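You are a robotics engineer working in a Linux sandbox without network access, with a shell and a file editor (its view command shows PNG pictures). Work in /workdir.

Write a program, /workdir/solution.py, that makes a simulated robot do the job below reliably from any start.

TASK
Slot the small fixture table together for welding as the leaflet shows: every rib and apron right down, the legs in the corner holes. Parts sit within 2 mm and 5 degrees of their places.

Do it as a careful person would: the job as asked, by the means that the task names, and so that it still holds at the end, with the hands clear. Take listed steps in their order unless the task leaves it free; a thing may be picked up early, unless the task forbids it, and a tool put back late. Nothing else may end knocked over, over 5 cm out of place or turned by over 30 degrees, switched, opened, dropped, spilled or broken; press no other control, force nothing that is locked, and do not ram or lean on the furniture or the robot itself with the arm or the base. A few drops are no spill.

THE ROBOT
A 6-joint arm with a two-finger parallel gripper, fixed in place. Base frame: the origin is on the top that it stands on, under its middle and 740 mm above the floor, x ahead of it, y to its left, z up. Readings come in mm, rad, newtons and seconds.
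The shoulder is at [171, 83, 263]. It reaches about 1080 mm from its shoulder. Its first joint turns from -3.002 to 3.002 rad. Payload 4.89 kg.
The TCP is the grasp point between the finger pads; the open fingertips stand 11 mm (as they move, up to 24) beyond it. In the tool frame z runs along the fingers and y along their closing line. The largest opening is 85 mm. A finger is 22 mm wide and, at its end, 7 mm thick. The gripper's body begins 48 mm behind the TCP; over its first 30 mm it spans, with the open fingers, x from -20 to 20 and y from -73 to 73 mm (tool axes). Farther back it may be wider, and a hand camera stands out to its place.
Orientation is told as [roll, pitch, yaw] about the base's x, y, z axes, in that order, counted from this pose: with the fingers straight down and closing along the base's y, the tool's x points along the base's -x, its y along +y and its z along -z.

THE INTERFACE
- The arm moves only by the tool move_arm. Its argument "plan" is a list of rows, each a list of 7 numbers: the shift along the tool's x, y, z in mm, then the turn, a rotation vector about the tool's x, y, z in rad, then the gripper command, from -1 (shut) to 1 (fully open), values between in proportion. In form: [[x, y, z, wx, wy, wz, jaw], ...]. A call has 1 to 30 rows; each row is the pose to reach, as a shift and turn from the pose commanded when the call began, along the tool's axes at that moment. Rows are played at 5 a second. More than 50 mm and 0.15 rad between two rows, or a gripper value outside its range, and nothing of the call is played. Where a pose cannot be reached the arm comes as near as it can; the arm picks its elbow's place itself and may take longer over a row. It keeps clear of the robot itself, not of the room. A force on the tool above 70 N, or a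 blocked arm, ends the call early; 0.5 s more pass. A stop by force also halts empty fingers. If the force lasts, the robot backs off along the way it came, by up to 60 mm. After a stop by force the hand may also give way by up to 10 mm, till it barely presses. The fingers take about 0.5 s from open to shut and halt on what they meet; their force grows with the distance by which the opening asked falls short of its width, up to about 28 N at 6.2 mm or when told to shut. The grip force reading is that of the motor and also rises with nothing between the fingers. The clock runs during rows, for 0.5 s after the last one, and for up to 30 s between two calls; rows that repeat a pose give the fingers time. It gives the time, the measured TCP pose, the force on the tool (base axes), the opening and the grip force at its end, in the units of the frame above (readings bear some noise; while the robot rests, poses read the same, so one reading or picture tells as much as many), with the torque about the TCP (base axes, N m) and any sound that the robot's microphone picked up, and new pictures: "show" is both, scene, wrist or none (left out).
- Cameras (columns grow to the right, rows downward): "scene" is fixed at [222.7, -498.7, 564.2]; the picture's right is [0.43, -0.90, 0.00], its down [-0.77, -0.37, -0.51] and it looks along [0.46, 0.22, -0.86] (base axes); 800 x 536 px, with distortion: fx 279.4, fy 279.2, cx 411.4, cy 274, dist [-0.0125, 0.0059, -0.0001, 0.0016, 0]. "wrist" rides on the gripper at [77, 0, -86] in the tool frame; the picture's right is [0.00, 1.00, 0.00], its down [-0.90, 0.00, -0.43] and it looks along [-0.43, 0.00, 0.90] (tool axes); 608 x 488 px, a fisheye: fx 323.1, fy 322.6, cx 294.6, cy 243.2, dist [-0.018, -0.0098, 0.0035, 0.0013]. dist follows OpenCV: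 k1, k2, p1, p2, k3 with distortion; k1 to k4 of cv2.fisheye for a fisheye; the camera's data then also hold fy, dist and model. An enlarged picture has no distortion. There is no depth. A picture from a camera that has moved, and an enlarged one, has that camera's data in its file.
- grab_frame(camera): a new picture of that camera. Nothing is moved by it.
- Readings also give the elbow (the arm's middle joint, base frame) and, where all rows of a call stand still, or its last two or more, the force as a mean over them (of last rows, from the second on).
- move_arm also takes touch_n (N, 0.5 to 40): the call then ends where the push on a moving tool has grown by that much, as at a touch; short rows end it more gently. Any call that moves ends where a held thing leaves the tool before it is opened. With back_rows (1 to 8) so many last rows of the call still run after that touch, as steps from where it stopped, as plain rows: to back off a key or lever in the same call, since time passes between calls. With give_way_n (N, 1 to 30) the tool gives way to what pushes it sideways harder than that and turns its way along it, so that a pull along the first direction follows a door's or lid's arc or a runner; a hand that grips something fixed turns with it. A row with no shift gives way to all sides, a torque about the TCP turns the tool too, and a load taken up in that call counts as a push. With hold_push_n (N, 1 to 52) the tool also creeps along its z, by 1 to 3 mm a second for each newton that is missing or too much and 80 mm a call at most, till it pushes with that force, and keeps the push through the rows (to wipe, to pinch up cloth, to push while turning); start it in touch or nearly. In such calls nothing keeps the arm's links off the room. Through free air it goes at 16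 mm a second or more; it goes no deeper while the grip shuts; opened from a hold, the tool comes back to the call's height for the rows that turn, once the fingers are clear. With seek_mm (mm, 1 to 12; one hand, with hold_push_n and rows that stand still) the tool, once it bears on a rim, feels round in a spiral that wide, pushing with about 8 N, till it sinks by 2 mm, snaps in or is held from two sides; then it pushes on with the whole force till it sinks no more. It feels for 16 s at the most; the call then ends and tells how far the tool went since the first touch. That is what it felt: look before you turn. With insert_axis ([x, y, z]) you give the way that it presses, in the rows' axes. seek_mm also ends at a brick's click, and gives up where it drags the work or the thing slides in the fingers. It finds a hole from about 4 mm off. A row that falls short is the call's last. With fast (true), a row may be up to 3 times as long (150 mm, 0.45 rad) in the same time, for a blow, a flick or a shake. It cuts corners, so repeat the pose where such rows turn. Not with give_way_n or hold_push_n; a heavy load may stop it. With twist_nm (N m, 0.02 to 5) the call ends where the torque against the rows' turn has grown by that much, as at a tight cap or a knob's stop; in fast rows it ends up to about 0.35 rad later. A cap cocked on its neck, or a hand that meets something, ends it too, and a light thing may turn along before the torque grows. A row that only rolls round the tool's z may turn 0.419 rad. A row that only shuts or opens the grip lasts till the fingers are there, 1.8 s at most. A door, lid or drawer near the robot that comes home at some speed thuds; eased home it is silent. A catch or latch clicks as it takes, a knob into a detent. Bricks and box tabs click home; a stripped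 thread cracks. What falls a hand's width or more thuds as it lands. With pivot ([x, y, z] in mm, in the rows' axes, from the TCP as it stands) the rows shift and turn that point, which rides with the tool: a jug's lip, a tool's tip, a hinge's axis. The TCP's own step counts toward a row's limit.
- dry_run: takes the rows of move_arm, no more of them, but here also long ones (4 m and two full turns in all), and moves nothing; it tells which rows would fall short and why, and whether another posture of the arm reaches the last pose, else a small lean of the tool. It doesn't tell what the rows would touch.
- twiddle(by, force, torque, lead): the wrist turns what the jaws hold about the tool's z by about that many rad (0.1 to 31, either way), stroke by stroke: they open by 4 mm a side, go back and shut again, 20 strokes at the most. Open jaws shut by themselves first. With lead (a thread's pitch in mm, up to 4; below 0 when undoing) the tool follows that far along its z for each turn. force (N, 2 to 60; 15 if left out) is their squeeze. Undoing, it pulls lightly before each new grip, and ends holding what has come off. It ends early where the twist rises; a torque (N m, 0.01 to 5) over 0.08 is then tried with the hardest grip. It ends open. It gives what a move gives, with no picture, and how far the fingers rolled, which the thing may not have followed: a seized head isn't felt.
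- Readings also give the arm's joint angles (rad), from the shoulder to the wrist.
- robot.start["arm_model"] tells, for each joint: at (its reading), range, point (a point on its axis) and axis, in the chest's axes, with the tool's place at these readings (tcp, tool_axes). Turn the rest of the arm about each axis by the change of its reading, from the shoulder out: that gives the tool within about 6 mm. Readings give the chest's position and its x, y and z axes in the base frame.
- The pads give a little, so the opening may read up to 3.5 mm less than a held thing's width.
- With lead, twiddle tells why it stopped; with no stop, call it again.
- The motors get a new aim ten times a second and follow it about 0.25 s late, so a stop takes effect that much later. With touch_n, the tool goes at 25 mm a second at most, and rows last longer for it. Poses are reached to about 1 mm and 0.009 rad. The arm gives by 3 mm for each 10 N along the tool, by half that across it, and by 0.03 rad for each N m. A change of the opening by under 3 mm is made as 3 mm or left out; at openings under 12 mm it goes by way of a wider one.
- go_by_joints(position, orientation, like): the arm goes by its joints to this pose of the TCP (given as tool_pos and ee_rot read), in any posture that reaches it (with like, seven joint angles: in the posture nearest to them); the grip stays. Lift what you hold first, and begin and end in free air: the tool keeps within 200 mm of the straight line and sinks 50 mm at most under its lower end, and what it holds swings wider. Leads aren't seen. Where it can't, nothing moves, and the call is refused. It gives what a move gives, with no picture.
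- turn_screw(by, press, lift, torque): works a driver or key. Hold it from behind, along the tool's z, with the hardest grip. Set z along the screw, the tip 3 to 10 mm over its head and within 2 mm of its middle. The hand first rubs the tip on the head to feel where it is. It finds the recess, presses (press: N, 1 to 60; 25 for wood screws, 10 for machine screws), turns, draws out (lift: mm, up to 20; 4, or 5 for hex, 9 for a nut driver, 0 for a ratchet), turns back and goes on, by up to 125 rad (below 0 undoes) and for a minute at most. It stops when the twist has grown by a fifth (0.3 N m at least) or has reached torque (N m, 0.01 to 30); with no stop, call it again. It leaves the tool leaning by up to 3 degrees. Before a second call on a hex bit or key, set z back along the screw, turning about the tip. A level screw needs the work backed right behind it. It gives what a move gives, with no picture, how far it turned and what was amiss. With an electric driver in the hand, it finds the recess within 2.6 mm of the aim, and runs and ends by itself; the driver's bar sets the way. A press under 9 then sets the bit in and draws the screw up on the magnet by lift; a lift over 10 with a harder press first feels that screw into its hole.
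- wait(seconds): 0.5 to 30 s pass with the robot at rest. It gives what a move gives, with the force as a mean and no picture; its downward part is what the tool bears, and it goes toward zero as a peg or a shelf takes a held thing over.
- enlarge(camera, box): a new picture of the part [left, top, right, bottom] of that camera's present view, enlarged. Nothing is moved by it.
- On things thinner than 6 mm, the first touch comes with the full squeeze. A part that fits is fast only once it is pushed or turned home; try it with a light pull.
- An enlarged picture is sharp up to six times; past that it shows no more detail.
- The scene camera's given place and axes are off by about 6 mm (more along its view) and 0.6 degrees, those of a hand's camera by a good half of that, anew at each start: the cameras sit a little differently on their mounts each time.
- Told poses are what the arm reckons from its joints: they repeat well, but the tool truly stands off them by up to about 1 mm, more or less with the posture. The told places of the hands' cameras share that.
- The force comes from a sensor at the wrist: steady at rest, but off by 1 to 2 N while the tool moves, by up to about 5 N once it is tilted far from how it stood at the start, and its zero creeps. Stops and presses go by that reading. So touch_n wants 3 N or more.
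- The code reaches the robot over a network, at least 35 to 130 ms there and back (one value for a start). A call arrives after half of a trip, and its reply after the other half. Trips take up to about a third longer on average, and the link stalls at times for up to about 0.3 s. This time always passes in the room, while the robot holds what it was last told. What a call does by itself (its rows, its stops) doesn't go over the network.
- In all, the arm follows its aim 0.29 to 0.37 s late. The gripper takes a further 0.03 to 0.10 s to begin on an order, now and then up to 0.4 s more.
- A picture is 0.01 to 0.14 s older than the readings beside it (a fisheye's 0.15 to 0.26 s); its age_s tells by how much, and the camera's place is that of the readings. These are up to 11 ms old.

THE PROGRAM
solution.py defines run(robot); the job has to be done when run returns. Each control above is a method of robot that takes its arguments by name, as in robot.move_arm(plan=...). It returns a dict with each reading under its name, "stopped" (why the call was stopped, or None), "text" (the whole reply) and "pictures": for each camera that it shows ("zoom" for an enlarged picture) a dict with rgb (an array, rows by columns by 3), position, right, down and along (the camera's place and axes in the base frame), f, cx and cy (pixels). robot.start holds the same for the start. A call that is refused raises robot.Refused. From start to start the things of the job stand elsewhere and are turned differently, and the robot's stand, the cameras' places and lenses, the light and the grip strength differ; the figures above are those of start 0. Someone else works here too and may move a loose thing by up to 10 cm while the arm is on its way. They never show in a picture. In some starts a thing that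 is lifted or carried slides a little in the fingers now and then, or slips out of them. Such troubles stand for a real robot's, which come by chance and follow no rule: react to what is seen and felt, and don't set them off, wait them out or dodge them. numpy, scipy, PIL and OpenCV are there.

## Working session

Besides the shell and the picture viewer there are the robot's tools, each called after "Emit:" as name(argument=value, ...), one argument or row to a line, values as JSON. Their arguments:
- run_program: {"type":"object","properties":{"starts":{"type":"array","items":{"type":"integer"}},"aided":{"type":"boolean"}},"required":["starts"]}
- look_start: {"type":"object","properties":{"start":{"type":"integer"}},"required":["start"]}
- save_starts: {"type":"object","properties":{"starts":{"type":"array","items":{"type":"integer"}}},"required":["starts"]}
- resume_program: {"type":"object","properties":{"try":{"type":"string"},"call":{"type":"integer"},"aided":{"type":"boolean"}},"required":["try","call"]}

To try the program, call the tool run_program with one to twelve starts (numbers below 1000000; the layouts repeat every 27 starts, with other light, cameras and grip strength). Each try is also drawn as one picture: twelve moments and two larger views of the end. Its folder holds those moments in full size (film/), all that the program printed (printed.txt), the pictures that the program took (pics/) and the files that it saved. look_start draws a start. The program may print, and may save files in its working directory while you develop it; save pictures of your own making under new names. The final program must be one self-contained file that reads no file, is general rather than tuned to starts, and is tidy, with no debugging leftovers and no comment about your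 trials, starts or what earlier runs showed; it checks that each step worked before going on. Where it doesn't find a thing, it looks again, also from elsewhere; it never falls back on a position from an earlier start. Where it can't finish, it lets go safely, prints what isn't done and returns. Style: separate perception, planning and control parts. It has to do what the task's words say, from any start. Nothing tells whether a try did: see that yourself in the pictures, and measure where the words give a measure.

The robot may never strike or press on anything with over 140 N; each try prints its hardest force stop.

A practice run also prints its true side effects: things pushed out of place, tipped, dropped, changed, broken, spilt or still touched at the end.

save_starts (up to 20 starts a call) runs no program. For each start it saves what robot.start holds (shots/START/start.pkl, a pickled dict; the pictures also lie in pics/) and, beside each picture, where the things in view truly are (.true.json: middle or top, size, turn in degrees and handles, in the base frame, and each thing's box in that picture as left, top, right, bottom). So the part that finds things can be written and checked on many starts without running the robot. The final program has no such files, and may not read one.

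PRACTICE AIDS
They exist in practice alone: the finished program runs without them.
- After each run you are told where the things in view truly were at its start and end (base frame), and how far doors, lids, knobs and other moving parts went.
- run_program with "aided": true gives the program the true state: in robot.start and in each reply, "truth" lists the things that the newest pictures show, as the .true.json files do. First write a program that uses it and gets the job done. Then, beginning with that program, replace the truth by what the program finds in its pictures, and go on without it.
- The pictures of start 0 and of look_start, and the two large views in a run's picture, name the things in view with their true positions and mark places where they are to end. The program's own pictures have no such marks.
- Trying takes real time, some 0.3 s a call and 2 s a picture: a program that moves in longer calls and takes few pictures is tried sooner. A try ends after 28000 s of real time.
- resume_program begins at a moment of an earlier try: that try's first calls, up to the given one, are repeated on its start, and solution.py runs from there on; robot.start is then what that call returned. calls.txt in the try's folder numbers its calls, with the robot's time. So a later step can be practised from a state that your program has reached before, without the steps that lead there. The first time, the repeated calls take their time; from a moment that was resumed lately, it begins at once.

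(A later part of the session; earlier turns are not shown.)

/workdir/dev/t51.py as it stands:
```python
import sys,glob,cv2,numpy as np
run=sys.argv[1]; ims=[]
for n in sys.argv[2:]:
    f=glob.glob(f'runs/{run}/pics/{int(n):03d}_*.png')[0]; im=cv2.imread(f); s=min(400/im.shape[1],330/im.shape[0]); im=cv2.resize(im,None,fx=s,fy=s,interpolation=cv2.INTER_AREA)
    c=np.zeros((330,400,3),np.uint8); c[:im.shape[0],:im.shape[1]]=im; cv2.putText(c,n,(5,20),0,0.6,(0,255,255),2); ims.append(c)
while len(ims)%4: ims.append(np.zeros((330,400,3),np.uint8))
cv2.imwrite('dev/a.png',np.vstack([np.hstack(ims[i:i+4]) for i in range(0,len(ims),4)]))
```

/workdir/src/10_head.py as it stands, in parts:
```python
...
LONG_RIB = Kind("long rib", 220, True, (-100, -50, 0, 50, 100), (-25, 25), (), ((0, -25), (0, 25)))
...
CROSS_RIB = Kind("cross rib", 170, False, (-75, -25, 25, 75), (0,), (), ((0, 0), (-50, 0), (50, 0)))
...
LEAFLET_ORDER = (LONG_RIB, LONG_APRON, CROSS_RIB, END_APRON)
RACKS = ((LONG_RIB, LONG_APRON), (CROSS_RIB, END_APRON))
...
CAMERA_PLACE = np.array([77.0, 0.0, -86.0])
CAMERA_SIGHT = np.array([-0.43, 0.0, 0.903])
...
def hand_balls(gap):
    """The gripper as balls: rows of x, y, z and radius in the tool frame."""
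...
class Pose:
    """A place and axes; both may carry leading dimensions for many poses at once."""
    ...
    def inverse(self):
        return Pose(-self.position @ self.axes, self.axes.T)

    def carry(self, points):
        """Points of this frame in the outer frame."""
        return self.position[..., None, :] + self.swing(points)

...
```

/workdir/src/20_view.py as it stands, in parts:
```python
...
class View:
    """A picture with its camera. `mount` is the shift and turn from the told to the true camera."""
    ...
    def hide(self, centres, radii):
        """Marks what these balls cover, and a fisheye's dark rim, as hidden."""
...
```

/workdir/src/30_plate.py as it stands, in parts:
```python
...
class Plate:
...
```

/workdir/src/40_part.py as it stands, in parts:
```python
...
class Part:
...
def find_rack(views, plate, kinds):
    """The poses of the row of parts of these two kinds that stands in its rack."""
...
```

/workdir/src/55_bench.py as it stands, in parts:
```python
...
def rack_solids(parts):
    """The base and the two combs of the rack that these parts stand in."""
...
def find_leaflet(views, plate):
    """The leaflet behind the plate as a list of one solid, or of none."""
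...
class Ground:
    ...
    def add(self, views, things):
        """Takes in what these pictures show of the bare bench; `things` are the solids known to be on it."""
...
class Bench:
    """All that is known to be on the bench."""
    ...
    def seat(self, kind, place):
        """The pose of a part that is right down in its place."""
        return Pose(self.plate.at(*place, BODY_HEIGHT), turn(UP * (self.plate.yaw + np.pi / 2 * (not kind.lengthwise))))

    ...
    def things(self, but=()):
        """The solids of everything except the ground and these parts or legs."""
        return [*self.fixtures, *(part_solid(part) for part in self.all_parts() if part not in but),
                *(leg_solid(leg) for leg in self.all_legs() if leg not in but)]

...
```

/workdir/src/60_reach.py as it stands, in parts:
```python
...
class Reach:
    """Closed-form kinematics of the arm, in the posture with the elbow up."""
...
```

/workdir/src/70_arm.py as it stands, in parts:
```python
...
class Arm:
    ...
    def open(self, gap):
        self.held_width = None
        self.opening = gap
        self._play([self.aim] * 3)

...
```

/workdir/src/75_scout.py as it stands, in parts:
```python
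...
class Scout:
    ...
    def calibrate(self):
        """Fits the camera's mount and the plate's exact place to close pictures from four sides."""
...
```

Emit:
run_program(
  starts=[405,407,409,412,413,415,416,417,418,419,426,429],
  aided=false,
)

```text
start 405: the program ran to its end; ended at 917 s after 358 calls; force stops 0; side effects: none; picture: runs/034_start405/film.png
truly, at the start (base frame, mm): long rib middle [354.0, -710.0, 27.0], turned 90.0 degrees; long apron middle [318.0, -710.0, 27.0], turned 90.0 degrees; long apron middle [282.0, -710.0, 27.0], turned 90.0 degrees; long rib middle [246.0, -710.0, 27.0], turned 90.0 degrees; cross rib middle [330.0, -182.0, 27.0], turned -180.0 degrees; end apron middle [330.0, -146.0, 27.0], turned -180.0 degrees; cross rib middle [330.0, -110.0, 27.0], turned -180.0 degrees; cross rib middle [330.0, -74.0, 27.0], turned -180.0 degrees; end apron middle [330.0, -38.0, 27.0], turned -180.0 degrees; table leg middle [494.0, -833.0, 41.0], turned 165.0 degrees; table leg middle [440.0, -735.0, 46.0], turned 90.0 degrees; table leg middle [392.0, -692.0, 41.0], turned 143.0 degrees; table leg middle [508.0, -610.0, 41.0], turned -175.0 degrees; fixture table leaflet middle [34.0, -418.0, 133.0], turned 74.0 degrees
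truly, at the end (base frame, mm): long rib middle [355.0, -400.0, 23.0], turned 90.0 degrees; long apron middle [405.0, -400.0, 23.0], turned 90.0 degrees; long apron middle [255.0, -400.0, 23.0], turned 90.0 degrees; long rib middle [305.0, -400.0, 23.0], turned 90.0 degrees; cross rib middle [330.0, -350.0, 23.0], turned -180.0 degrees; end apron middle [330.0, -300.0, 23.0], turned 0.0 degrees; cross rib middle [330.0, -450.0, 23.0], turned 0.0 degrees; cross rib middle [330.0, -400.0, 23.0], turned 0.0 degrees; end apron middle [330.0, -500.0, 23.0], turned 180.0 degrees; table leg middle [380.0, -475.0, 41.0], turned 165.0 degrees; table leg middle [380.0, -325.0, 41.0], turned 108.0 degrees; table leg middle [280.0, -475.0, 41.0], turned 64.0 degrees; table leg middle [280.0, -325.0, 41.0], turned -178.0 degrees; fixture table leaflet middle [34.0, -418.0, 133.0], turned 74.0 degrees
The table is slotted together.

start 407: the program ran to its end; ended at 1021 s after 393 calls; force stops 0; side effects: none; picture: runs/034_start407/film.png
truly, at the start (base frame, mm): long rib middle [354.0, -710.0, 27.0], turned 90.0 degrees; long apron middle [318.0, -710.0, 27.0], turned 90.0 degrees; long apron middle [282.0, -710.0, 27.0], turned 90.0 degrees; long rib middle [246.0, -710.0, 27.0], turned 90.0 degrees; cross rib middle [330.0, -182.0, 27.0], turned -180.0 degrees; end apron middle [330.0, -146.0, 27.0], turned -180.0 degrees; cross rib middle [330.0, -110.0, 27.0], turned -180.0 degrees; cross rib middle [330.0, -74.0, 27.0], turned -180.0 degrees; end apron middle [330.0, -38.0, 27.0], turned -180.0 degrees; table leg middle [485.0, -861.0, 41.0], turned -60.0 degrees; table leg middle [440.0, -735.0, 46.0], turned 90.0 degrees; table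 leg middle [510.0, -766.0, 41.0], turned -168.0 degrees; table leg middle [465.0, -574.0, 41.0], turned -48.0 degrees
truly, at the end (base frame, mm): long rib middle [355.0, -400.0, 23.0], turned 90.0 degrees; long apron middle [255.0, -400.0, 23.0], turned 90.0 degrees; long apron middle [405.0, -400.0, 23.0], turned 90.0 degrees; long rib middle [305.0, -400.0, 23.0], turned 90.0 degrees; cross rib middle [330.0, -350.0, 23.0], turned 180.0 degrees; end apron middle [330.0, -300.0, 23.0], turned 0.0 degrees; cross rib middle [330.0, -450.0, 23.0], turned 0.0 degrees; cross rib middle [330.0, -400.0, 23.0], turned 0.0 degrees; end apron middle [330.0, -500.0, 23.0], turned 180.0 degrees; table leg middle [380.0, -475.0, 41.0], turned -53.0 degrees; table leg middle [380.0, -325.0, 41.0], turned 106.0 degrees; table leg middle [280.0, -475.0, 41.0], turned 177.0 degrees; table leg middle [280.0, -325.0, 41.0], turned -56.0 degrees; fixture table leaflet middle [55.0, -451.0, 133.0], turned 102.0 degrees
Setback: the held thing slipped in or out of the fingers.
The table is slotted together.

start 409: the program ran to its end; ended at 1194 s after 436 calls; force stops 0; side effects: none; picture: runs/034_start409/film.png
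truly, at the start (base frame, mm): long rib middle [354.0, -810.0, 27.0], turned 90.0 degrees; long apron middle [318.0, -810.0, 27.0], turned 90.0 degrees; long apron middle [282.0, -810.0, 27.0], turned 90.0 degrees; long rib middle [246.0, -810.0, 27.0], turned 90.0 degrees; cross rib middle [330.0, -282.0, 27.0], turned 180.0 degrees; end apron middle [330.0, -246.0, 27.0], turned 180.0 degrees; cross rib middle [330.0, -210.0, 27.0], turned 180.0 degrees; cross rib middle [330.0, -174.0, 27.0], turned 180.0 degrees; end apron middle [330.0, -138.0, 27.0], turned 180.0 degrees; table leg middle [411.0, -950.0, 41.0], turned 96.0 degrees; table leg middle [490.0, -951.0, 41.0], turned 23.0 degrees; table leg middle [408.0, -838.0, 41.0], turned 20.0 degrees; table leg middle [466.0, -672.0, 41.0], turned 153.0 degrees; fixture table leaflet middle [40.0, -507.0, 133.0], turned 86.0 degrees
truly, at the end (base frame, mm): long rib middle [355.0, -500.0, 23.0], turned 90.0 degrees; long apron middle [405.0, -500.0, 23.0], turned 90.0 degrees; long apron middle [255.0, -500.0, 23.0], turned 90.0 degrees; long rib middle [305.0, -500.0, 23.0], turned 90.0 degrees; cross rib middle [330.0, -450.0, 23.0], turned 180.0 degrees; end apron middle [330.0, -400.0, 23.0], turned 180.0 degrees; cross rib middle [330.0, -550.0, 23.0], turned 180.0 degrees; cross rib middle [330.0, -500.0, 23.0], turned 0.0 degrees; end apron middle [330.0, -600.0, 23.0], turned 0.0 degrees; table leg middle [380.0, -425.0, 41.0], turned 96.0 degrees; table leg middle [380.0, -575.0, 41.0], turned 34.0 degrees; table leg middle [280.0, -575.0, 41.0], turned 19.0 degrees; table leg middle [280.0, -425.0, 41.0], turned 137.0 degrees; fixture table leaflet middle [40.0, -507.0, 133.0], turned 86.0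 degrees
The table is slotted together.

start 412: the program ran to its end; ended at 868 s after 335 calls; force stops 1, the hardest at 70 N; side effects: none; picture: runs/034_start412/film.png
truly, at the start (base frame, mm): long rib middle [354.0, -760.0, 27.0], turned 90.0 degrees; long apron middle [318.0, -760.0, 27.0], turned 90.0 degrees; long apron middle [282.0, -760.0, 27.0], turned 90.0 degrees; long rib middle [246.0, -760.0, 27.0], turned 90.0 degrees; cross rib middle [330.0, -232.0, 27.0], turned -180.0 degrees; end apron middle [330.0, -196.0, 27.0], turned -180.0 degrees; cross rib middle [330.0, -160.0, 27.0], turned -180.0 degrees; cross rib middle [330.0, -124.0, 27.0], turned -180.0 degrees; end apron middle [330.0, -88.0, 27.0], turned -180.0 degrees; table leg middle [497.0, -924.0, 41.0], turned -78.0 degrees; table leg middle [509.0, -836.0, 41.0], turned -144.0 degrees; table leg middle [512.0, -698.0, 41.0], turned -138.0 degrees; table leg middle [468.0, -522.0, 41.0], turned -26.0 degrees
truly, at the end (base frame, mm): long rib middle [355.0, -450.0, 23.0], turned 90.0 degrees; long apron middle [405.0, -450.0, 23.0], turned 90.0 degrees; long apron middle [255.0, -450.0, 23.0], turned 90.0 degrees; long rib middle [305.0, -450.0, 23.0], turned 90.0 degrees; cross rib middle [330.0, -400.0, 23.0], turned 180.0 degrees; end apron middle [330.0, -350.0, 23.0], turned 180.0 degrees; cross rib middle [330.0, -500.0, 23.0], turned 0.0 degrees; cross rib middle [330.0, -450.0, 23.0], turned 0.0 degrees; end apron middle [330.0, -550.0, 23.0], turned 0.0 degrees; table leg middle [380.0, -525.0, 41.0], turned -78.0 degrees; table leg middle [280.0, -525.0, 41.0], turned -159.0 degrees; table leg middle [380.0, -375.0, 41.0], turned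 -138.0 degrees; table leg middle [280.0, -375.0, 41.0], turned -41.0 degrees; fixture table leaflet middle [12.0, -508.0, 133.0], turned 94.0 degrees
The table is slotted together.

start 413: the program ran to its end; ended at 880 s after 348 calls; force stops 0; side effects: none; picture: runs/034_start413/film.png
truly, at the start (base frame, mm): long rib middle [354.0, -810.0, 27.0], turned 90.0 degrees; long apron middle [318.0, -810.0, 27.0], turned 90.0 degrees; long apron middle [282.0, -810.0, 27.0], turned 90.0 degrees; long rib middle [246.0, -810.0, 27.0], turned 90.0 degrees; cross rib middle [330.0, -282.0, 27.0], turned -180.0 degrees; end apron middle [330.0, -246.0, 27.0], turned -180.0 degrees; cross rib middle [330.0, -210.0, 27.0], turned -180.0 degrees; cross rib middle [330.0, -174.0, 27.0], turned -180.0 degrees; end apron middle [330.0, -138.0, 27.0], turned -180.0 degrees; table leg middle [440.0, -885.0, 46.0], turned 90.0 degrees; table leg middle [504.0, -868.0, 41.0], turned -146.0 degrees; table leg middle [405.0, -775.0, 41.0], turned -145.0 degrees; table leg middle [462.0, -580.0, 41.0], turned 57.0 degrees; fixture table leaflet middle [20.0, -591.0, 133.0], turned 105.0 degrees
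truly, at the end (base frame, mm): long rib middle [355.0, -500.0, 23.0], turned 90.0 degrees; long apron middle [405.0, -500.0, 23.0], turned 90.0 degrees; long apron middle [255.0, -500.0, 23.0], turned 90.0 degrees; long rib middle [305.0, -500.0, 23.0], turned 90.0 degrees; cross rib middle [330.0, -450.0, 23.0], turned -180.0 degrees; end apron middle [330.0, -400.0, 23.0], turned -180.0 degrees; cross rib middle [330.0, -550.0, 23.0], turned -180.0 degrees; cross rib middle [330.0, -500.0, 23.0], turned 0.0 degrees; end apron middle [330.0, -600.0, 23.0], turned 0.0 degrees; table leg middle [280.0, -575.0, 41.0], turned 84.0 degrees; table leg middle [380.0, -575.0, 41.0], turned -153.0 degrees; table leg middle [380.0, -425.0, 41.0], turned -138.0 degrees; table leg middle [280.0, -425.0, 41.0], turned 42.0 degrees; fixture table leaflet middle [20.0, -591.0, 133.0], turned 105.0 degrees
The table is slotted together.

start 415: the program ran to its end; ended at 990 s after 375 calls; force stops 0; side effects: none; picture: runs/034_start415/film.png
truly, at the start (base frame, mm): long rib middle [354.0, -810.0, 27.0], turned 90.0 degrees; long apron middle [318.0, -810.0, 27.0], turned 90.0 degrees; long apron middle [282.0, -810.0, 27.0], turned 90.0 degrees; long rib middle [246.0, -810.0, 27.0], turned 90.0 degrees; cross rib middle [330.0, -282.0, 27.0], turned -180.0 degrees; end apron middle [330.0, -246.0, 27.0], turned -180.0 degrees; cross rib middle [330.0, -210.0, 27.0], turned -180.0 degrees; cross rib middle [330.0, -174.0, 27.0], turned -180.0 degrees; end apron middle [330.0, -138.0, 27.0], turned -180.0 degrees; table leg middle [440.0, -885.0, 46.0], turned 90.0 degrees; table leg middle [501.0, -846.0, 41.0], turned 117.0 degrees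; table leg middle [492.0, -599.0, 41.0], turned 100.0 degrees; table leg middle [485.0, -524.0, 41.0], turned 112.0 degrees; fixture table leaflet middle [86.0, -587.0, 133.0], turned 99.0 degrees
truly, at the end (base frame, mm): long rib middle [355.0, -500.0, 23.0], turned 90.0 degrees; long apron middle [405.0, -500.0, 23.0], turned 90.0 degrees; long apron middle [255.0, -500.0, 23.0], turned 90.0 degrees; long rib middle [305.0, -500.0, 23.0], turned 90.0 degrees; cross rib middle [330.0, -450.0, 23.0], turned 180.0 degrees; end apron middle [330.0, -400.0, 23.0], turned -180.0 degrees; cross rib middle [330.0, -550.0, 23.0], turned -180.0 degrees; cross rib middle [330.0, -500.0, 23.0], turned 0.0 degrees; end apron middle [331.0, -600.0, 23.0], turned 0.0 degrees; table leg middle [380.0, -575.0, 41.0], turned 95.0 degrees; table leg middle [380.0, -425.0, 41.0], turned 124.0 degrees; table leg middle [280.0, -575.0, 41.0], turned 85.0 degrees; table leg middle [280.0, -425.0, 41.0], turned 88.0 degrees; fixture table leaflet middle [86.0, -587.0, 133.0], turned 99.0 degrees
Setback: the held thing slipped in or out of the fingers.
The table is slotted together.

start 416: the program ran to its end; ended at 819 s after 323 calls; force stops 0; side effects: none; picture: runs/034_start416/film.png
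truly, at the start (base frame, mm): long rib middle [354.0, -710.0, 27.0], turned 90.0 degrees; long apron middle [318.0, -710.0, 27.0], turned 90.0 degrees; long apron middle [282.0, -710.0, 27.0], turned 90.0 degrees; long rib middle [246.0, -710.0, 27.0], turned 90.0 degrees; cross rib middle [330.0, -182.0, 27.0], turned -180.0 degrees; end apron middle [330.0, -146.0, 27.0], turned -180.0 degrees; cross rib middle [330.0, -110.0, 27.0], turned -180.0 degrees; cross rib middle [330.0, -74.0, 27.0], turned -180.0 degrees; end apron middle [330.0, -38.0, 27.0], turned -180.0 degrees; table leg middle [449.0, -867.0, 41.0], turned 145.0 degrees; table leg middle [389.0, -673.0, 41.0], turned 12.0 degrees; table leg middle [529.0, -654.0, 41.0], turned -59.0 degrees; table leg middle [432.0, -568.0, 41.0], turned 92.0 degrees; fixture table leaflet middle [46.0, -479.0, 133.0], turned 90.0 degrees
truly, at the end (base frame, mm): long rib middle [355.0, -400.0, 23.0], turned 90.0 degrees; long apron middle [405.0, -400.0, 23.0], turned 90.0 degrees; long apron middle [255.0, -400.0, 23.0], turned 90.0 degrees; long rib middle [305.0, -400.0, 23.0], turned 90.0 degrees; cross rib middle [330.0, -350.0, 23.0], turned -180.0 degrees; end apron middle [330.0, -300.0, 23.0], turned 0.0 degrees; cross rib middle [330.0, -450.0, 23.0], turned 0.0 degrees; cross rib middle [330.0, -400.0, 23.0], turned 0.0 degrees; end apron middle [330.0, -500.0, 23.0], turned 180.0 degrees; table leg middle [380.0, -475.0, 41.0], turned 147.0 degrees; table leg middle [380.0, -325.0, 41.0], turned 27.0 degrees; table leg middle [280.0, -475.0, 41.0], turned -74.0 degrees; table leg middle [280.0, -325.0, 41.0], turned 86.0 degrees; fixture table leaflet middle [46.0, -479.0, 133.0], turned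 90.0 degrees
The table is slotted together.

start 417: the program ran to its end; ended at 1189 s after 450 calls; force stops 1, the hardest at 70 N; side effects: none; picture: runs/034_start417/film.png
truly, at the start (base frame, mm): long rib middle [354.0, -810.0, 27.0], turned 90.0 degrees; long apron middle [318.0, -810.0, 27.0], turned 90.0 degrees; long apron middle [282.0, -810.0, 27.0], turned 90.0 degrees; long rib middle [246.0, -810.0, 27.0], turned 90.0 degrees; cross rib middle [330.0, -282.0, 27.0], turned -180.0 degrees; end apron middle [330.0, -246.0, 27.0], turned -180.0 degrees; cross rib middle [330.0, -210.0, 27.0], turned -180.0 degrees; cross rib middle [330.0, -174.0, 27.0], turned -180.0 degrees; end apron middle [330.0, -138.0, 27.0], turned -180.0 degrees; table leg middle [509.0, -899.0, 41.0], turned -89.0 degrees; table leg middle [516.0, -815.0, 41.0], turned 136.0 degrees; table leg middle [385.0, -803.0, 41.0], turned 89.0 degrees; table leg middle [451.0, -670.0, 41.0], turned 152.0 degrees
truly, at the end (base frame, mm): long rib middle [355.0, -500.0, 23.0], turned 90.0 degrees; long apron middle [405.0, -500.0, 23.0], turned 90.0 degrees; long apron middle [255.0, -500.0, 23.0], turned 90.0 degrees; long rib middle [305.0, -500.0, 23.0], turned 90.0 degrees; cross rib middle [330.0, -450.0, 23.0], turned -180.0 degrees; end apron middle [330.0, -400.0, 23.0], turned -180.0 degrees; cross rib middle [330.0, -550.0, 23.0], turned -180.0 degrees; cross rib middle [330.0, -500.0, 23.0], turned 0.0 degrees; end apron middle [330.0, -600.0, 23.0], turned 0.0 degrees; table leg middle [280.0, -575.0, 41.0], turned -104.0 degrees; table leg middle [380.0, -425.0, 41.0], turned 147.0 degrees; table leg middle [380.0, -575.0, 41.0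], turned 160.0 degrees; table leg middle [280.0, -425.0, 41.0], turned 137.0 degrees; fixture table leaflet middle [25.0, -494.0, 133.0], turned 98.0 degrees
Setback: the held thing slipped in or out of the fingers.
Setback: the held thing slipped in or out of the fingers.
The table is slotted together.

start 418: the program ran to its end; ended at 6806 s after 2466 calls; force stops 0; side effects: table leg on the floor; picture: runs/034_start418/film.png
truly, at the start (base frame, mm): long rib middle [354.0, -810.0, 27.0], turned 90.0 degrees; long apron middle [318.0, -810.0, 27.0], turned 90.0 degrees; long apron middle [282.0, -810.0, 27.0], turned 90.0 degrees; long rib middle [246.0, -810.0, 27.0], turned 90.0 degrees; cross rib middle [330.0, -282.0, 27.0], turned -180.0 degrees; end apron middle [330.0, -246.0, 27.0], turned -180.0 degrees; cross rib middle [330.0, -210.0, 27.0], turned -180.0 degrees; cross rib middle [330.0, -174.0, 27.0], turned -180.0 degrees; end apron middle [330.0, -138.0, 27.0], turned -180.0 degrees; table leg middle [499.0, -902.0, 41.0], turned -30.0 degrees; table leg middle [521.0, -760.0, 41.0], turned 168.0 degrees; table leg middle [472.0, -805.0, 41.0], turned -79.0 degrees; table leg middle [384.0, -660.0, 41.0], turned -81.0 degrees; fixture table leaflet middle [96.0, -424.0, 133.0], turned 79.0 degrees
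truly, at the end (base frame, mm): long rib middle [355.0, -500.0, 23.0], turned 90.0 degrees; long apron middle [434.0, -448.0, 6.0], turned 90.0 degrees; long apron middle [282.0, -810.0, 27.0], turned 90.0 degrees; long rib middle [305.0, -500.0, 23.0], turned 90.0 degrees; cross rib middle [330.0, -282.0, 27.0], turned -180.0 degrees; end apron middle [330.0, -246.0, 27.0], turned -180.0 degrees; cross rib middle [330.0, -210.0, 27.0], turned -180.0 degrees; cross rib middle [330.0, -174.0, 27.0], turned -180.0 degrees; end apron middle [330.0, -138.0, 27.0], turned -180.0 degrees; table leg middle [499.0, -902.0, 41.0], turned -30.0 degrees; table leg middle [521.0, -760.0, 41.0], turned 168.0 degrees; table leg middle [472.0, -805.0, 41.0], turned -79.0 degrees; fixture table leaflet middle [96.0, -424.0, 133.0], turned 79.0 degrees
Setback: the held thing slipped in or out of the fingers.
Not done: long apron at (0, -75), long apron at (0, 75), cross rib at (0, 0), cross rib at (-50, 0), cross rib at (50, 0), end apron at (-100, 0), end apron at (100, 0), leg at (-75, -50), leg at (-75, 50), leg at (75, -50), leg at (75, 50).

start 419: the program ran to its end; ended at 1123 s after 417 calls; force stops 0; side effects: none; picture: runs/034_start419/film.png
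truly, at the start (base frame, mm): long rib middle [354.0, -810.0, 27.0], turned 90.0 degrees; long apron middle [318.0, -810.0, 27.0], turned 90.0 degrees; long apron middle [282.0, -810.0, 27.0], turned 90.0 degrees; long rib middle [246.0, -810.0, 27.0], turned 90.0 degrees; cross rib middle [330.0, -282.0, 27.0], turned -180.0 degrees; end apron middle [330.0, -246.0, 27.0], turned -180.0 degrees; cross rib middle [330.0, -210.0, 27.0], turned -180.0 degrees; cross rib middle [330.0, -174.0, 27.0], turned -180.0 degrees; end apron middle [330.0, -138.0, 27.0], turned -180.0 degrees; table leg middle [389.0, -943.0, 41.0], turned -15.0 degrees; table leg middle [398.0, -883.0, 41.0], turned -124.0 degrees; table leg middle [387.0, -751.0, 41.0], turned 112.0 degrees; table leg middle [506.0, -594.0, 41.0], turned 176.0 degrees
truly, at the end (base frame, mm): long rib middle [355.0, -500.0, 23.0], turned 90.0 degrees; long apron middle [405.0, -500.0, 23.0], turned 90.0 degrees; long apron middle [255.0, -500.0, 23.0], turned 90.0 degrees; long rib middle [305.0, -500.0, 23.0], turned 90.0 degrees; cross rib middle [330.0, -450.0, 23.0], turned 180.0 degrees; end apron middle [330.0, -400.0, 23.0], turned 180.0 degrees; cross rib middle [330.0, -550.0, 23.0], turned 180.0 degrees; cross rib middle [330.0, -500.0, 23.0], turned 0.0 degrees; end apron middle [330.0, -600.0, 23.0], turned 0.0 degrees; table leg middle [380.0, -575.0, 41.0], turned -15.0 degrees; table leg middle [280.0, -575.0, 41.0], turned -139.0 degrees; table leg middle [380.0, -425.0, 41.0], turned 119.0 degrees; table leg middle [280.0, -425.0, 41.0], turned 153.0 degrees; fixture table leaflet middle [13.0, -444.0, 133.0], turned 104.0 degrees
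Setback: the held thing slipped in or out of the fingers.
Setback: the held thing slipped in or out of the fingers.
The table is slotted together.

start 426: the program ran to its end; ended at 796 s after 326 calls; force stops 0; side effects: none; picture: runs/034_start426/film.png
truly, at the start (base frame, mm): long rib middle [354.0, -810.0, 27.0], turned 90.0 degrees; long apron middle [318.0, -810.0, 27.0], turned 90.0 degrees; long apron middle [282.0, -810.0, 27.0], turned 90.0 degrees; long rib middle [246.0, -810.0, 27.0], turned 90.0 degrees; cross rib middle [330.0, -282.0, 27.0], turned -180.0 degrees; end apron middle [330.0, -246.0, 27.0], turned -180.0 degrees; cross rib middle [330.0, -210.0, 27.0], turned -180.0 degrees; cross rib middle [330.0, -174.0, 27.0], turned -180.0 degrees; end apron middle [330.0, -138.0, 27.0], turned -180.0 degrees; table leg middle [494.0, -869.0, 41.0], turned -44.0 degrees; table leg middle [507.0, -785.0, 41.0], turned -126.0 degrees; table leg middle [440.0, -785.0, 46.0], turned 90.0 degrees; table leg middle [513.0, -692.0, 41.0], turned 36.0 degrees
truly, at the end (base frame, mm): long rib middle [355.0, -500.0, 23.0], turned 90.0 degrees; long apron middle [405.0, -500.0, 23.0], turned 90.0 degrees; long apron middle [255.0, -500.0, 23.0], turned 90.0 degrees; long rib middle [305.0, -500.0, 23.0], turned 90.0 degrees; cross rib middle [330.0, -450.0, 23.0], turned 180.0 degrees; end apron middle [330.0, -400.0, 23.0], turned 180.0 degrees; cross rib middle [330.0, -550.0, 23.0], turned 180.0 degrees; cross rib middle [330.0, -500.0, 23.0], turned 0.0 degrees; end apron middle [330.0, -600.0, 23.0], turned 0.0 degrees; table leg middle [380.0, -575.0, 41.0], turned -43.0 degrees; table leg middle [280.0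, -575.0, 41.0], turned -141.0 degrees; table leg middle [380.0, -425.0, 41.0], turned 98.0 degrees; table leg middle [280.0, -425.0, 41.0], turned 21.0 degrees; fixture table leaflet middle [58.0, -436.0, 133.0], turned 77.0 degrees
The table is slotted together.

start 429: the program ran to its end; ended at 920 s after 368 calls; force stops 0; side effects: none; picture: runs/034_start429/film.png
truly, at the start (base frame, mm): long rib middle [304.0, -860.0, 27.0], turned 90.0 degrees; long apron middle [268.0, -860.0, 27.0], turned 90.0 degrees; long apron middle [232.0, -860.0, 27.0], turned 90.0 degrees; long rib middle [196.0, -860.0, 27.0], turned 90.0 degrees; cross rib middle [280.0, -332.0, 27.0], turned 180.0 degrees; end apron middle [280.0, -296.0, 27.0], turned 180.0 degrees; cross rib middle [280.0, -260.0, 27.0], turned 180.0 degrees; cross rib middle [280.0, -224.0, 27.0], turned 180.0 degrees; end apron middle [280.0, -188.0, 27.0], turned 180.0 degrees; table leg middle [467.0, -905.0, 41.0], turned 1.0 degrees; table leg middle [472.0, -857.0, 41.0], turned -25.0 degrees; table leg middle [451.0, -704.0, 41.0], turned -39.0 degrees; table leg middle [417.0, -610.0, 41.0], turned 172.0 degrees; fixture table leaflet middle [35.0, -492.0, 133.0], turned 86.0 degrees
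truly, at the end (base frame, mm): long rib middle [305.0, -550.0, 23.0], turned 90.0 degrees; long apron middle [355.0, -550.0, 23.0], turned 90.0 degrees; long apron middle [205.0, -550.0, 23.0], turned 90.0 degrees; long rib middle [255.0, -550.0, 23.0], turned 90.0 degrees; cross rib middle [280.0, -500.0, 23.0], turned -180.0 degrees; end apron middle [280.0, -450.0, 23.0], turned 180.0 degrees; cross rib middle [280.0, -600.0, 23.0], turned -180.0 degrees; cross rib middle [280.0, -550.0, 23.0], turned 0.0 degrees; end apron middle [280.0, -650.0, 23.0], turned 0.0 degrees; table leg middle [330.0, -625.0, 41.0], turned 1.0 degrees; table leg middle [230.0, -625.0, 41.0], turned -34.0 degrees; table leg middle [330.0, -475.0, 41.0], turned -46.0 degrees; table leg middle [230.0, -475.0, 41.0], turned 157.0 degrees; fixture table leaflet middle [35.0, -492.0, 133.0], turned 86.0 degrees
Setback: the long apron is not in the hand as it was grasped.
The table is slotted together.
```

View /workdir/runs/034_start418/film.png

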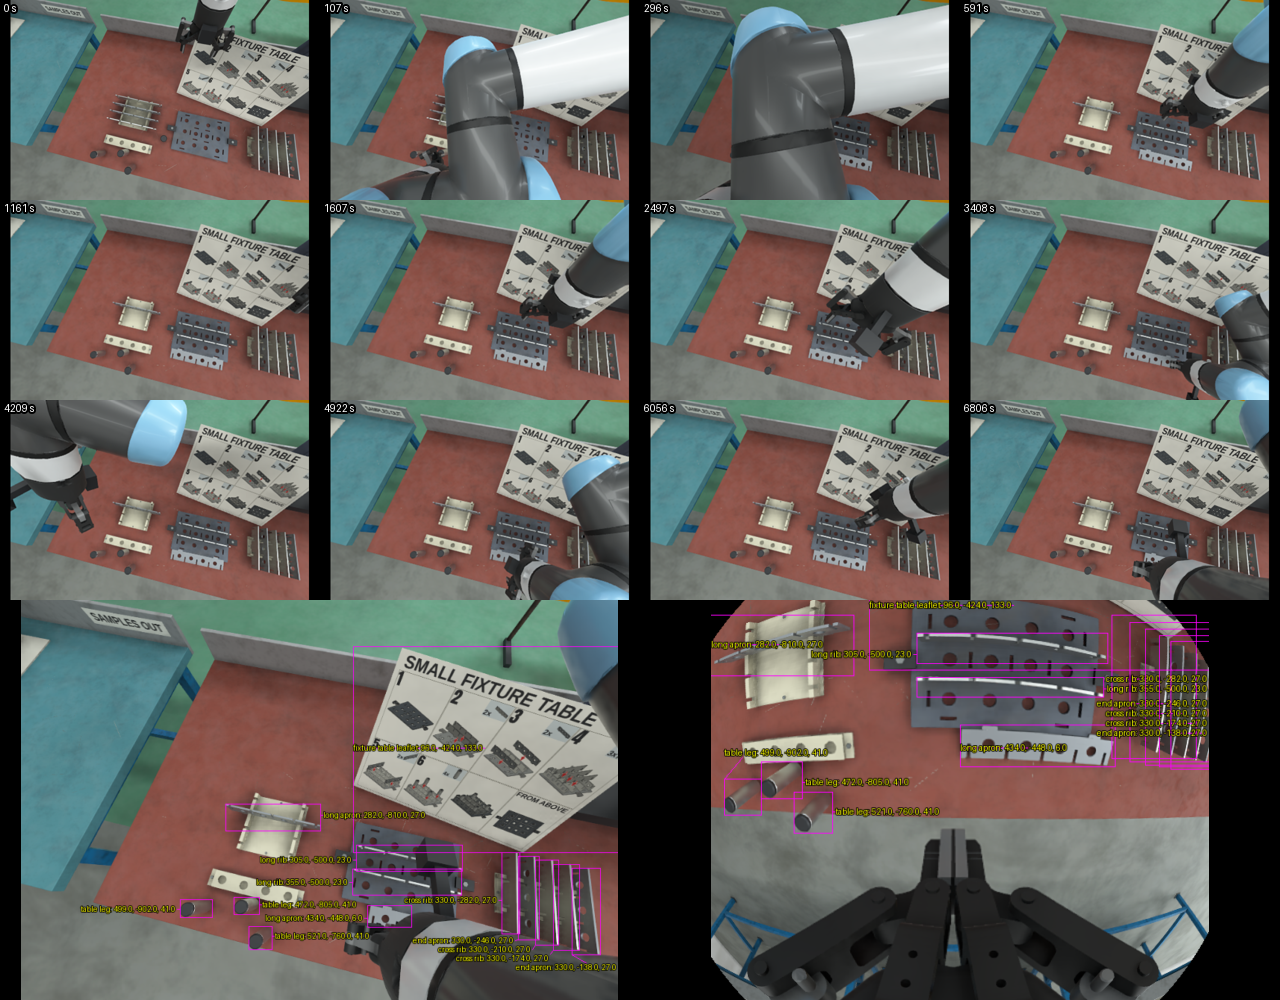

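```bash
cd /workdir; sed -n 85,330p runs/034_start418/calls.txt | awk '{printf "%s%s ", ($4=="move_arm"?"":$1), ($4=="move_arm"?"m":($4=="enlarge"?"E":"G"))}'; echo; ls runs/034_start418/pics | grep png | sed -n 25,140p | tr '\n' ' ' | sed 's/.png//g; s/_zoom/z/g; s/_wrist/w/g'
```

```text
m 86G m 88E m 90E m 92E m m m m m m m m m m m 104G m 106E m 108E m 110E m 112E m 114E m 116E m 118E m 120E m 122E m 124E m 126E m 128E m 130E m 132E m 134E m 136E m 138E m 140E m 142E m 144E m 146E m 148E m 150E m 152E m 154G m 156G m 158G m 160G m 162G m 164E m 166E m 168E m 170E m 172E m 174E m 176E m 178E m 180E m 182E m 184G m 186G m 188G m 190G m 192G m 194G m 196E m 198E m 200E m 202E m 204E m m 207E m 209E m 211E m 213E m 215E m 217E m 219E m 221E m 223E m 225E m 227E m 229E m m 232E m m 235E m m m m m m m m m m 246G m 248E m 250E m 252E m 254E m 256E m 258E m 260E m 262E m 264E m 266E m 268E m 270E m 272E m 274E m 276E m 278E m 280E m 282E m 284E m 286E m 288G m 290G m 292G m 294G m 296G m 298E m 300E m 302E m 304E m 306E m 308E m 310E m 312E m 314E m 316E m m 319G m 321G m 323G m 325G m 327G m 329G m 
062z 071z 079z 083w 086z 096z 1001z 1003z 1005w 1007w 1009w 1011w 1013w 1015w 1017z 1019z 1021z 1023z 1025z 1027z 1029z 1031z 1033z 1036z 1038z 1040z 1042z 1045z 1048z 1051z 105z 1062w 1064z 1066z 1068z 1070z 1072z 1074z 1076z 1078z 107w 1080z 1082z 1084z 1087z 1089z 1091z 1093z 1095z 1097z 1099z 109z 1101z 1103z 1105w 1107w 1109w 1111w 1113w 1115z 1117z 1119z 1121z 1123z 1125z 1127z 1129z 112z 1132w 1134w 1136w 1138w 1141w 1143w 1145z 1147z 1149z 114z 1151z 1153z 1155z 1157z 1160z 1162z 1164z 1166z 1168z 1170z 1172z 1175z 1178z 1188w 1190z 1192z 1195z 1197z 1199z 1201z 1203z 1205z 1207z 1209z 1211z 1213z 1215z 1217z 1219z 1221z 1223z 1225z 1228w 1230w 1232w 1234w 1236w 1238z 
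```

```bash
cd /workdir; python dev/t51.py 034_start418 83 86 96 105 107 109 112 114; ls runs/034_start418/pics | grep png | sort -n | sed -n 28,60p | tr '\n' ' ' | sed 's/.png//g; s/_zoom/z/g; s/_wrist/w/g'; sed -n 86,105p runs/034_start418/calls.txt | tr '\n' ';'; ls runs/034_start418/film
```

```text
083w 086z 096z 105z 107w 109z 112z 114z 128w 131z 133z 135z 138z 140z 142z 145z 147z 149z 151z 154z 156z 158z 160z 163z 165z 167z 169z 171z 174z 176z 178z 180z 183z 86 216.1 s grab_frame;87 218.7 s move_arm;88 218.8 s enlarge;89 223.7 s move_arm;90 223.7 s enlarge;91 228.6 s move_arm;92 228.6 s enlarge;93 229.8 s move_arm;94 230.9 s move_arm;95 237.6 s move_arm;96 239.5 s move_arm;97 241.2 s move_arm;98 244.3 s move_arm;99 249.9 s move_arm;100 251.4 s move_arm;101 256.4 s move_arm;102 260.9 s move_arm;103 262.6 s move_arm;104 262.6 s grab_frame;105 265.2 s move_arm;00_0s.png
01_107s.png
02_296s.png
03_591s.png
04_1161s.png
05_1607s.png
06_2497s.png
07_3408s.png
08_4209s.png
09_4922s.png
10_6056s.png
11_6806s.png
```

View /workdir/dev/a.png

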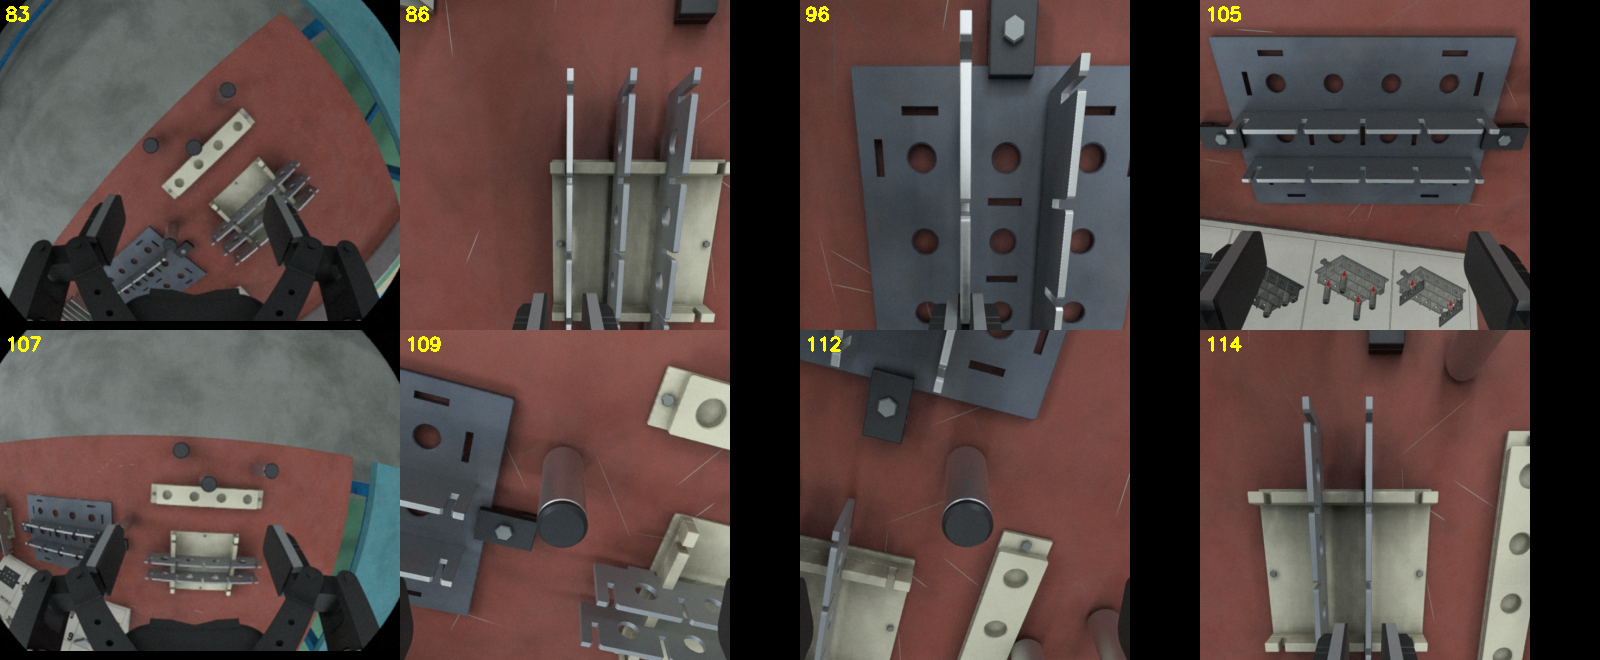

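```bash
cd /workdir; cat > dev/rebuild.py <<'EOF'
exec(open('dev/load.py').read())
import json
K={k.name:k for k in LEAFLET_ORDER}
def fview(run,n,mount=None):
    f=glob.glob(f'runs/{run}/pics/{n:03d}_*.png')[0]; p=json.load(open(f[:-4]+'.json')); p['rgb']=cv2.imread(f)[...,::-1]
    v=View(p,mount)
    # the hand, from the camera's told place
    return v
def rebuild(run,plate_xy):
    num=int(run.split('start')[1]); st=pickle.load(open(f'shots/{num%27}/start.pkl','rb'))
    names=sorted(os.path.basename(f) for f in glob.glob(f'runs/{run}/pics/0[0-3]?_*.png'))
    W=[int(n[:3]) for n in names if 'wrist' in n and int(n[:3])>0][:6]; Z=[int(n[:3]) for n in names if 'zoom' in n][:4]
    mount,plate,share=calibrate([fview(run,n) for n in Z],Plate(np.array([*plate_xy,6.]),np.pi/2))
    V=[fview(run,n,mount) for n in W]
    for v in V:
        cam=Pose(v.told_position,v.told_axes)@Pose(CAMERA_PLACE,np.column_stack([[0,1,0],[-0.903,0,-0.43],CAMERA_SIGHT])).inverse()
        b=hand_balls(85); v.hide(cam.carry(b[:,:3]),b[:,3]+3)
    B=Bench(plate); B.fixtures+=find_leaflet(V,plate)
    for kinds in RACKS:
        P=[Part(kinds[0],p,True) for p in find_rack(V,plate,kinds)]; B.fixtures+=rack_solids(P); B.parts+=P
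    B.ground.add(V,B.things()); B.views=V
    return Reach(st),B,mount
EOF
cat > dev/t59.py <<'EOF'
exec(open('dev/rebuild.py').read())
run='034_start418'; R,B,mount=rebuild(run,(330,-500))
B.parts=[p for p in B.parts if p.kind is CROSS_RIB or abs(p.pose.position[0]-282)<9]
for pl in LONG_RIB.places: B.seated[pl]=Part(LONG_RIB,B.seat(LONG_RIB,pl))
B.legs=[Pose(np.array([x,y,81.5]),np.eye(3)) for x,y in ((499,-902),(521,-760),(472,-805))]
for ns in ([254,256,258],[256,258,260],[258,260,263],[260,263,265]):
    try: V=[fview(run,n,mount) for n in ns]
    except Exception as x: continue
names=sorted((int(os.path.basename(f).split('_')[0]) for f in glob.glob(f'runs/{run}/pics/*_zoom.png')))
print([n for n in names if 225<n<275])
pickle.dump((mount,),open('dev/m418.pkl','wb'))
EOF
python dev/t59.py; python dev/t51.py 034_start418 128 238 240 242 244 246 248 250 252 254 256 259 2>&1 | tail -1
```

```text
[231, 234, 236, 238, 240, 244, 246, 248, 250, 252, 254, 257, 259, 261, 263, 265, 268, 271, 274]
IndexError: list index out of range
```

```bash
cd /workdir; cmp solution.py dev/solution_034.py && echo same; wc -l src/*.py; cat dev/t59.py; cat dev/rebuild.py
```

```text
same
   203 src/10_head.py
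   168 src/20_view.py
   111 src/30_plate.py
   191 src/40_part.py
    90 src/45_stray.py
   270 src/50_leg.py
   223 src/55_bench.py
   214 src/60_reach.py
   320 src/65_grasp.py
   130 src/70_arm.py
   291 src/75_scout.py
   394 src/80_job.py
  2605 total
exec(open('dev/rebuild.py').read())
run='034_start418'; R,B,mount=rebuild(run,(330,-500))
B.parts=[p for p in B.parts if p.kind is CROSS_RIB or abs(p.pose.position[0]-282)<9]
for pl in LONG_RIB.places: B.seated[pl]=Part(LONG_RIB,B.seat(LONG_RIB,pl))
B.legs=[Pose(np.array([x,y,81.5]),np.eye(3)) for x,y in ((499,-902),(521,-760),(472,-805))]
for ns in ([254,256,258],[256,258,260],[258,260,263],[260,263,265]):
    try: V=[fview(run,n,mount) for n in ns]
    except Exception as x: continue
names=sorted((int(os.path.basename(f).split('_')[0]) for f in glob.glob(f'runs/{run}/pics/*_zoom.png')))
print([n for n in names if 225<n<275])
pickle.dump((mount,),open('dev/m418.pkl','wb'))
exec(open('dev/load.py').read())
import json
K={k.name:k for k in LEAFLET_ORDER}
def fview(run,n,mount=None):
    f=glob.glob(f'runs/{run}/pics/{n:03d}_*.png')[0]; p=json.load(open(f[:-4]+'.json')); p['rgb']=cv2.imread(f)[...,::-1]
    v=View(p,mount)
    # the hand, from the camera's told place
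    return v
def rebuild(run,plate_xy):
    num=int(run.split('start')[1]); st=pickle.load(open(f'shots/{num%27}/start.pkl','rb'))
    names=sorted(os.path.basename(f) for f in glob.glob(f'runs/{run}/pics/0[0-3]?_*.png'))
    W=[int(n[:3]) for n in names if 'wrist' in n and int(n[:3])>0][:6]; Z=[int(n[:3]) for n in names if 'zoom' in n][:4]
    mount,plate,share=calibrate([fview(run,n) for n in Z],Plate(np.array([*plate_xy,6.]),np.pi/2))
    V=[fview(run,n,mount) for n in W]
    for v in V:
        cam=Pose(v.told_position,v.told_axes)@Pose(CAMERA_PLACE,np.column_stack([[0,1,0],[-0.903,0,-0.43],CAMERA_SIGHT])).inverse()
        b=hand_balls(85); v.hide(cam.carry(b[:,:3]),b[:,3]+3)
    B=Bench(plate); B.fixtures+=find_leaflet(V,plate)
    for kinds in RACKS:
        P=[Part(kinds[0],p,True) for p in find_rack(V,plate,kinds)]; B.fixtures+=rack_solids(P); B.parts+=P
    B.ground.add(V,B.things()); B.views=V
    return Reach(st),B,mount
```

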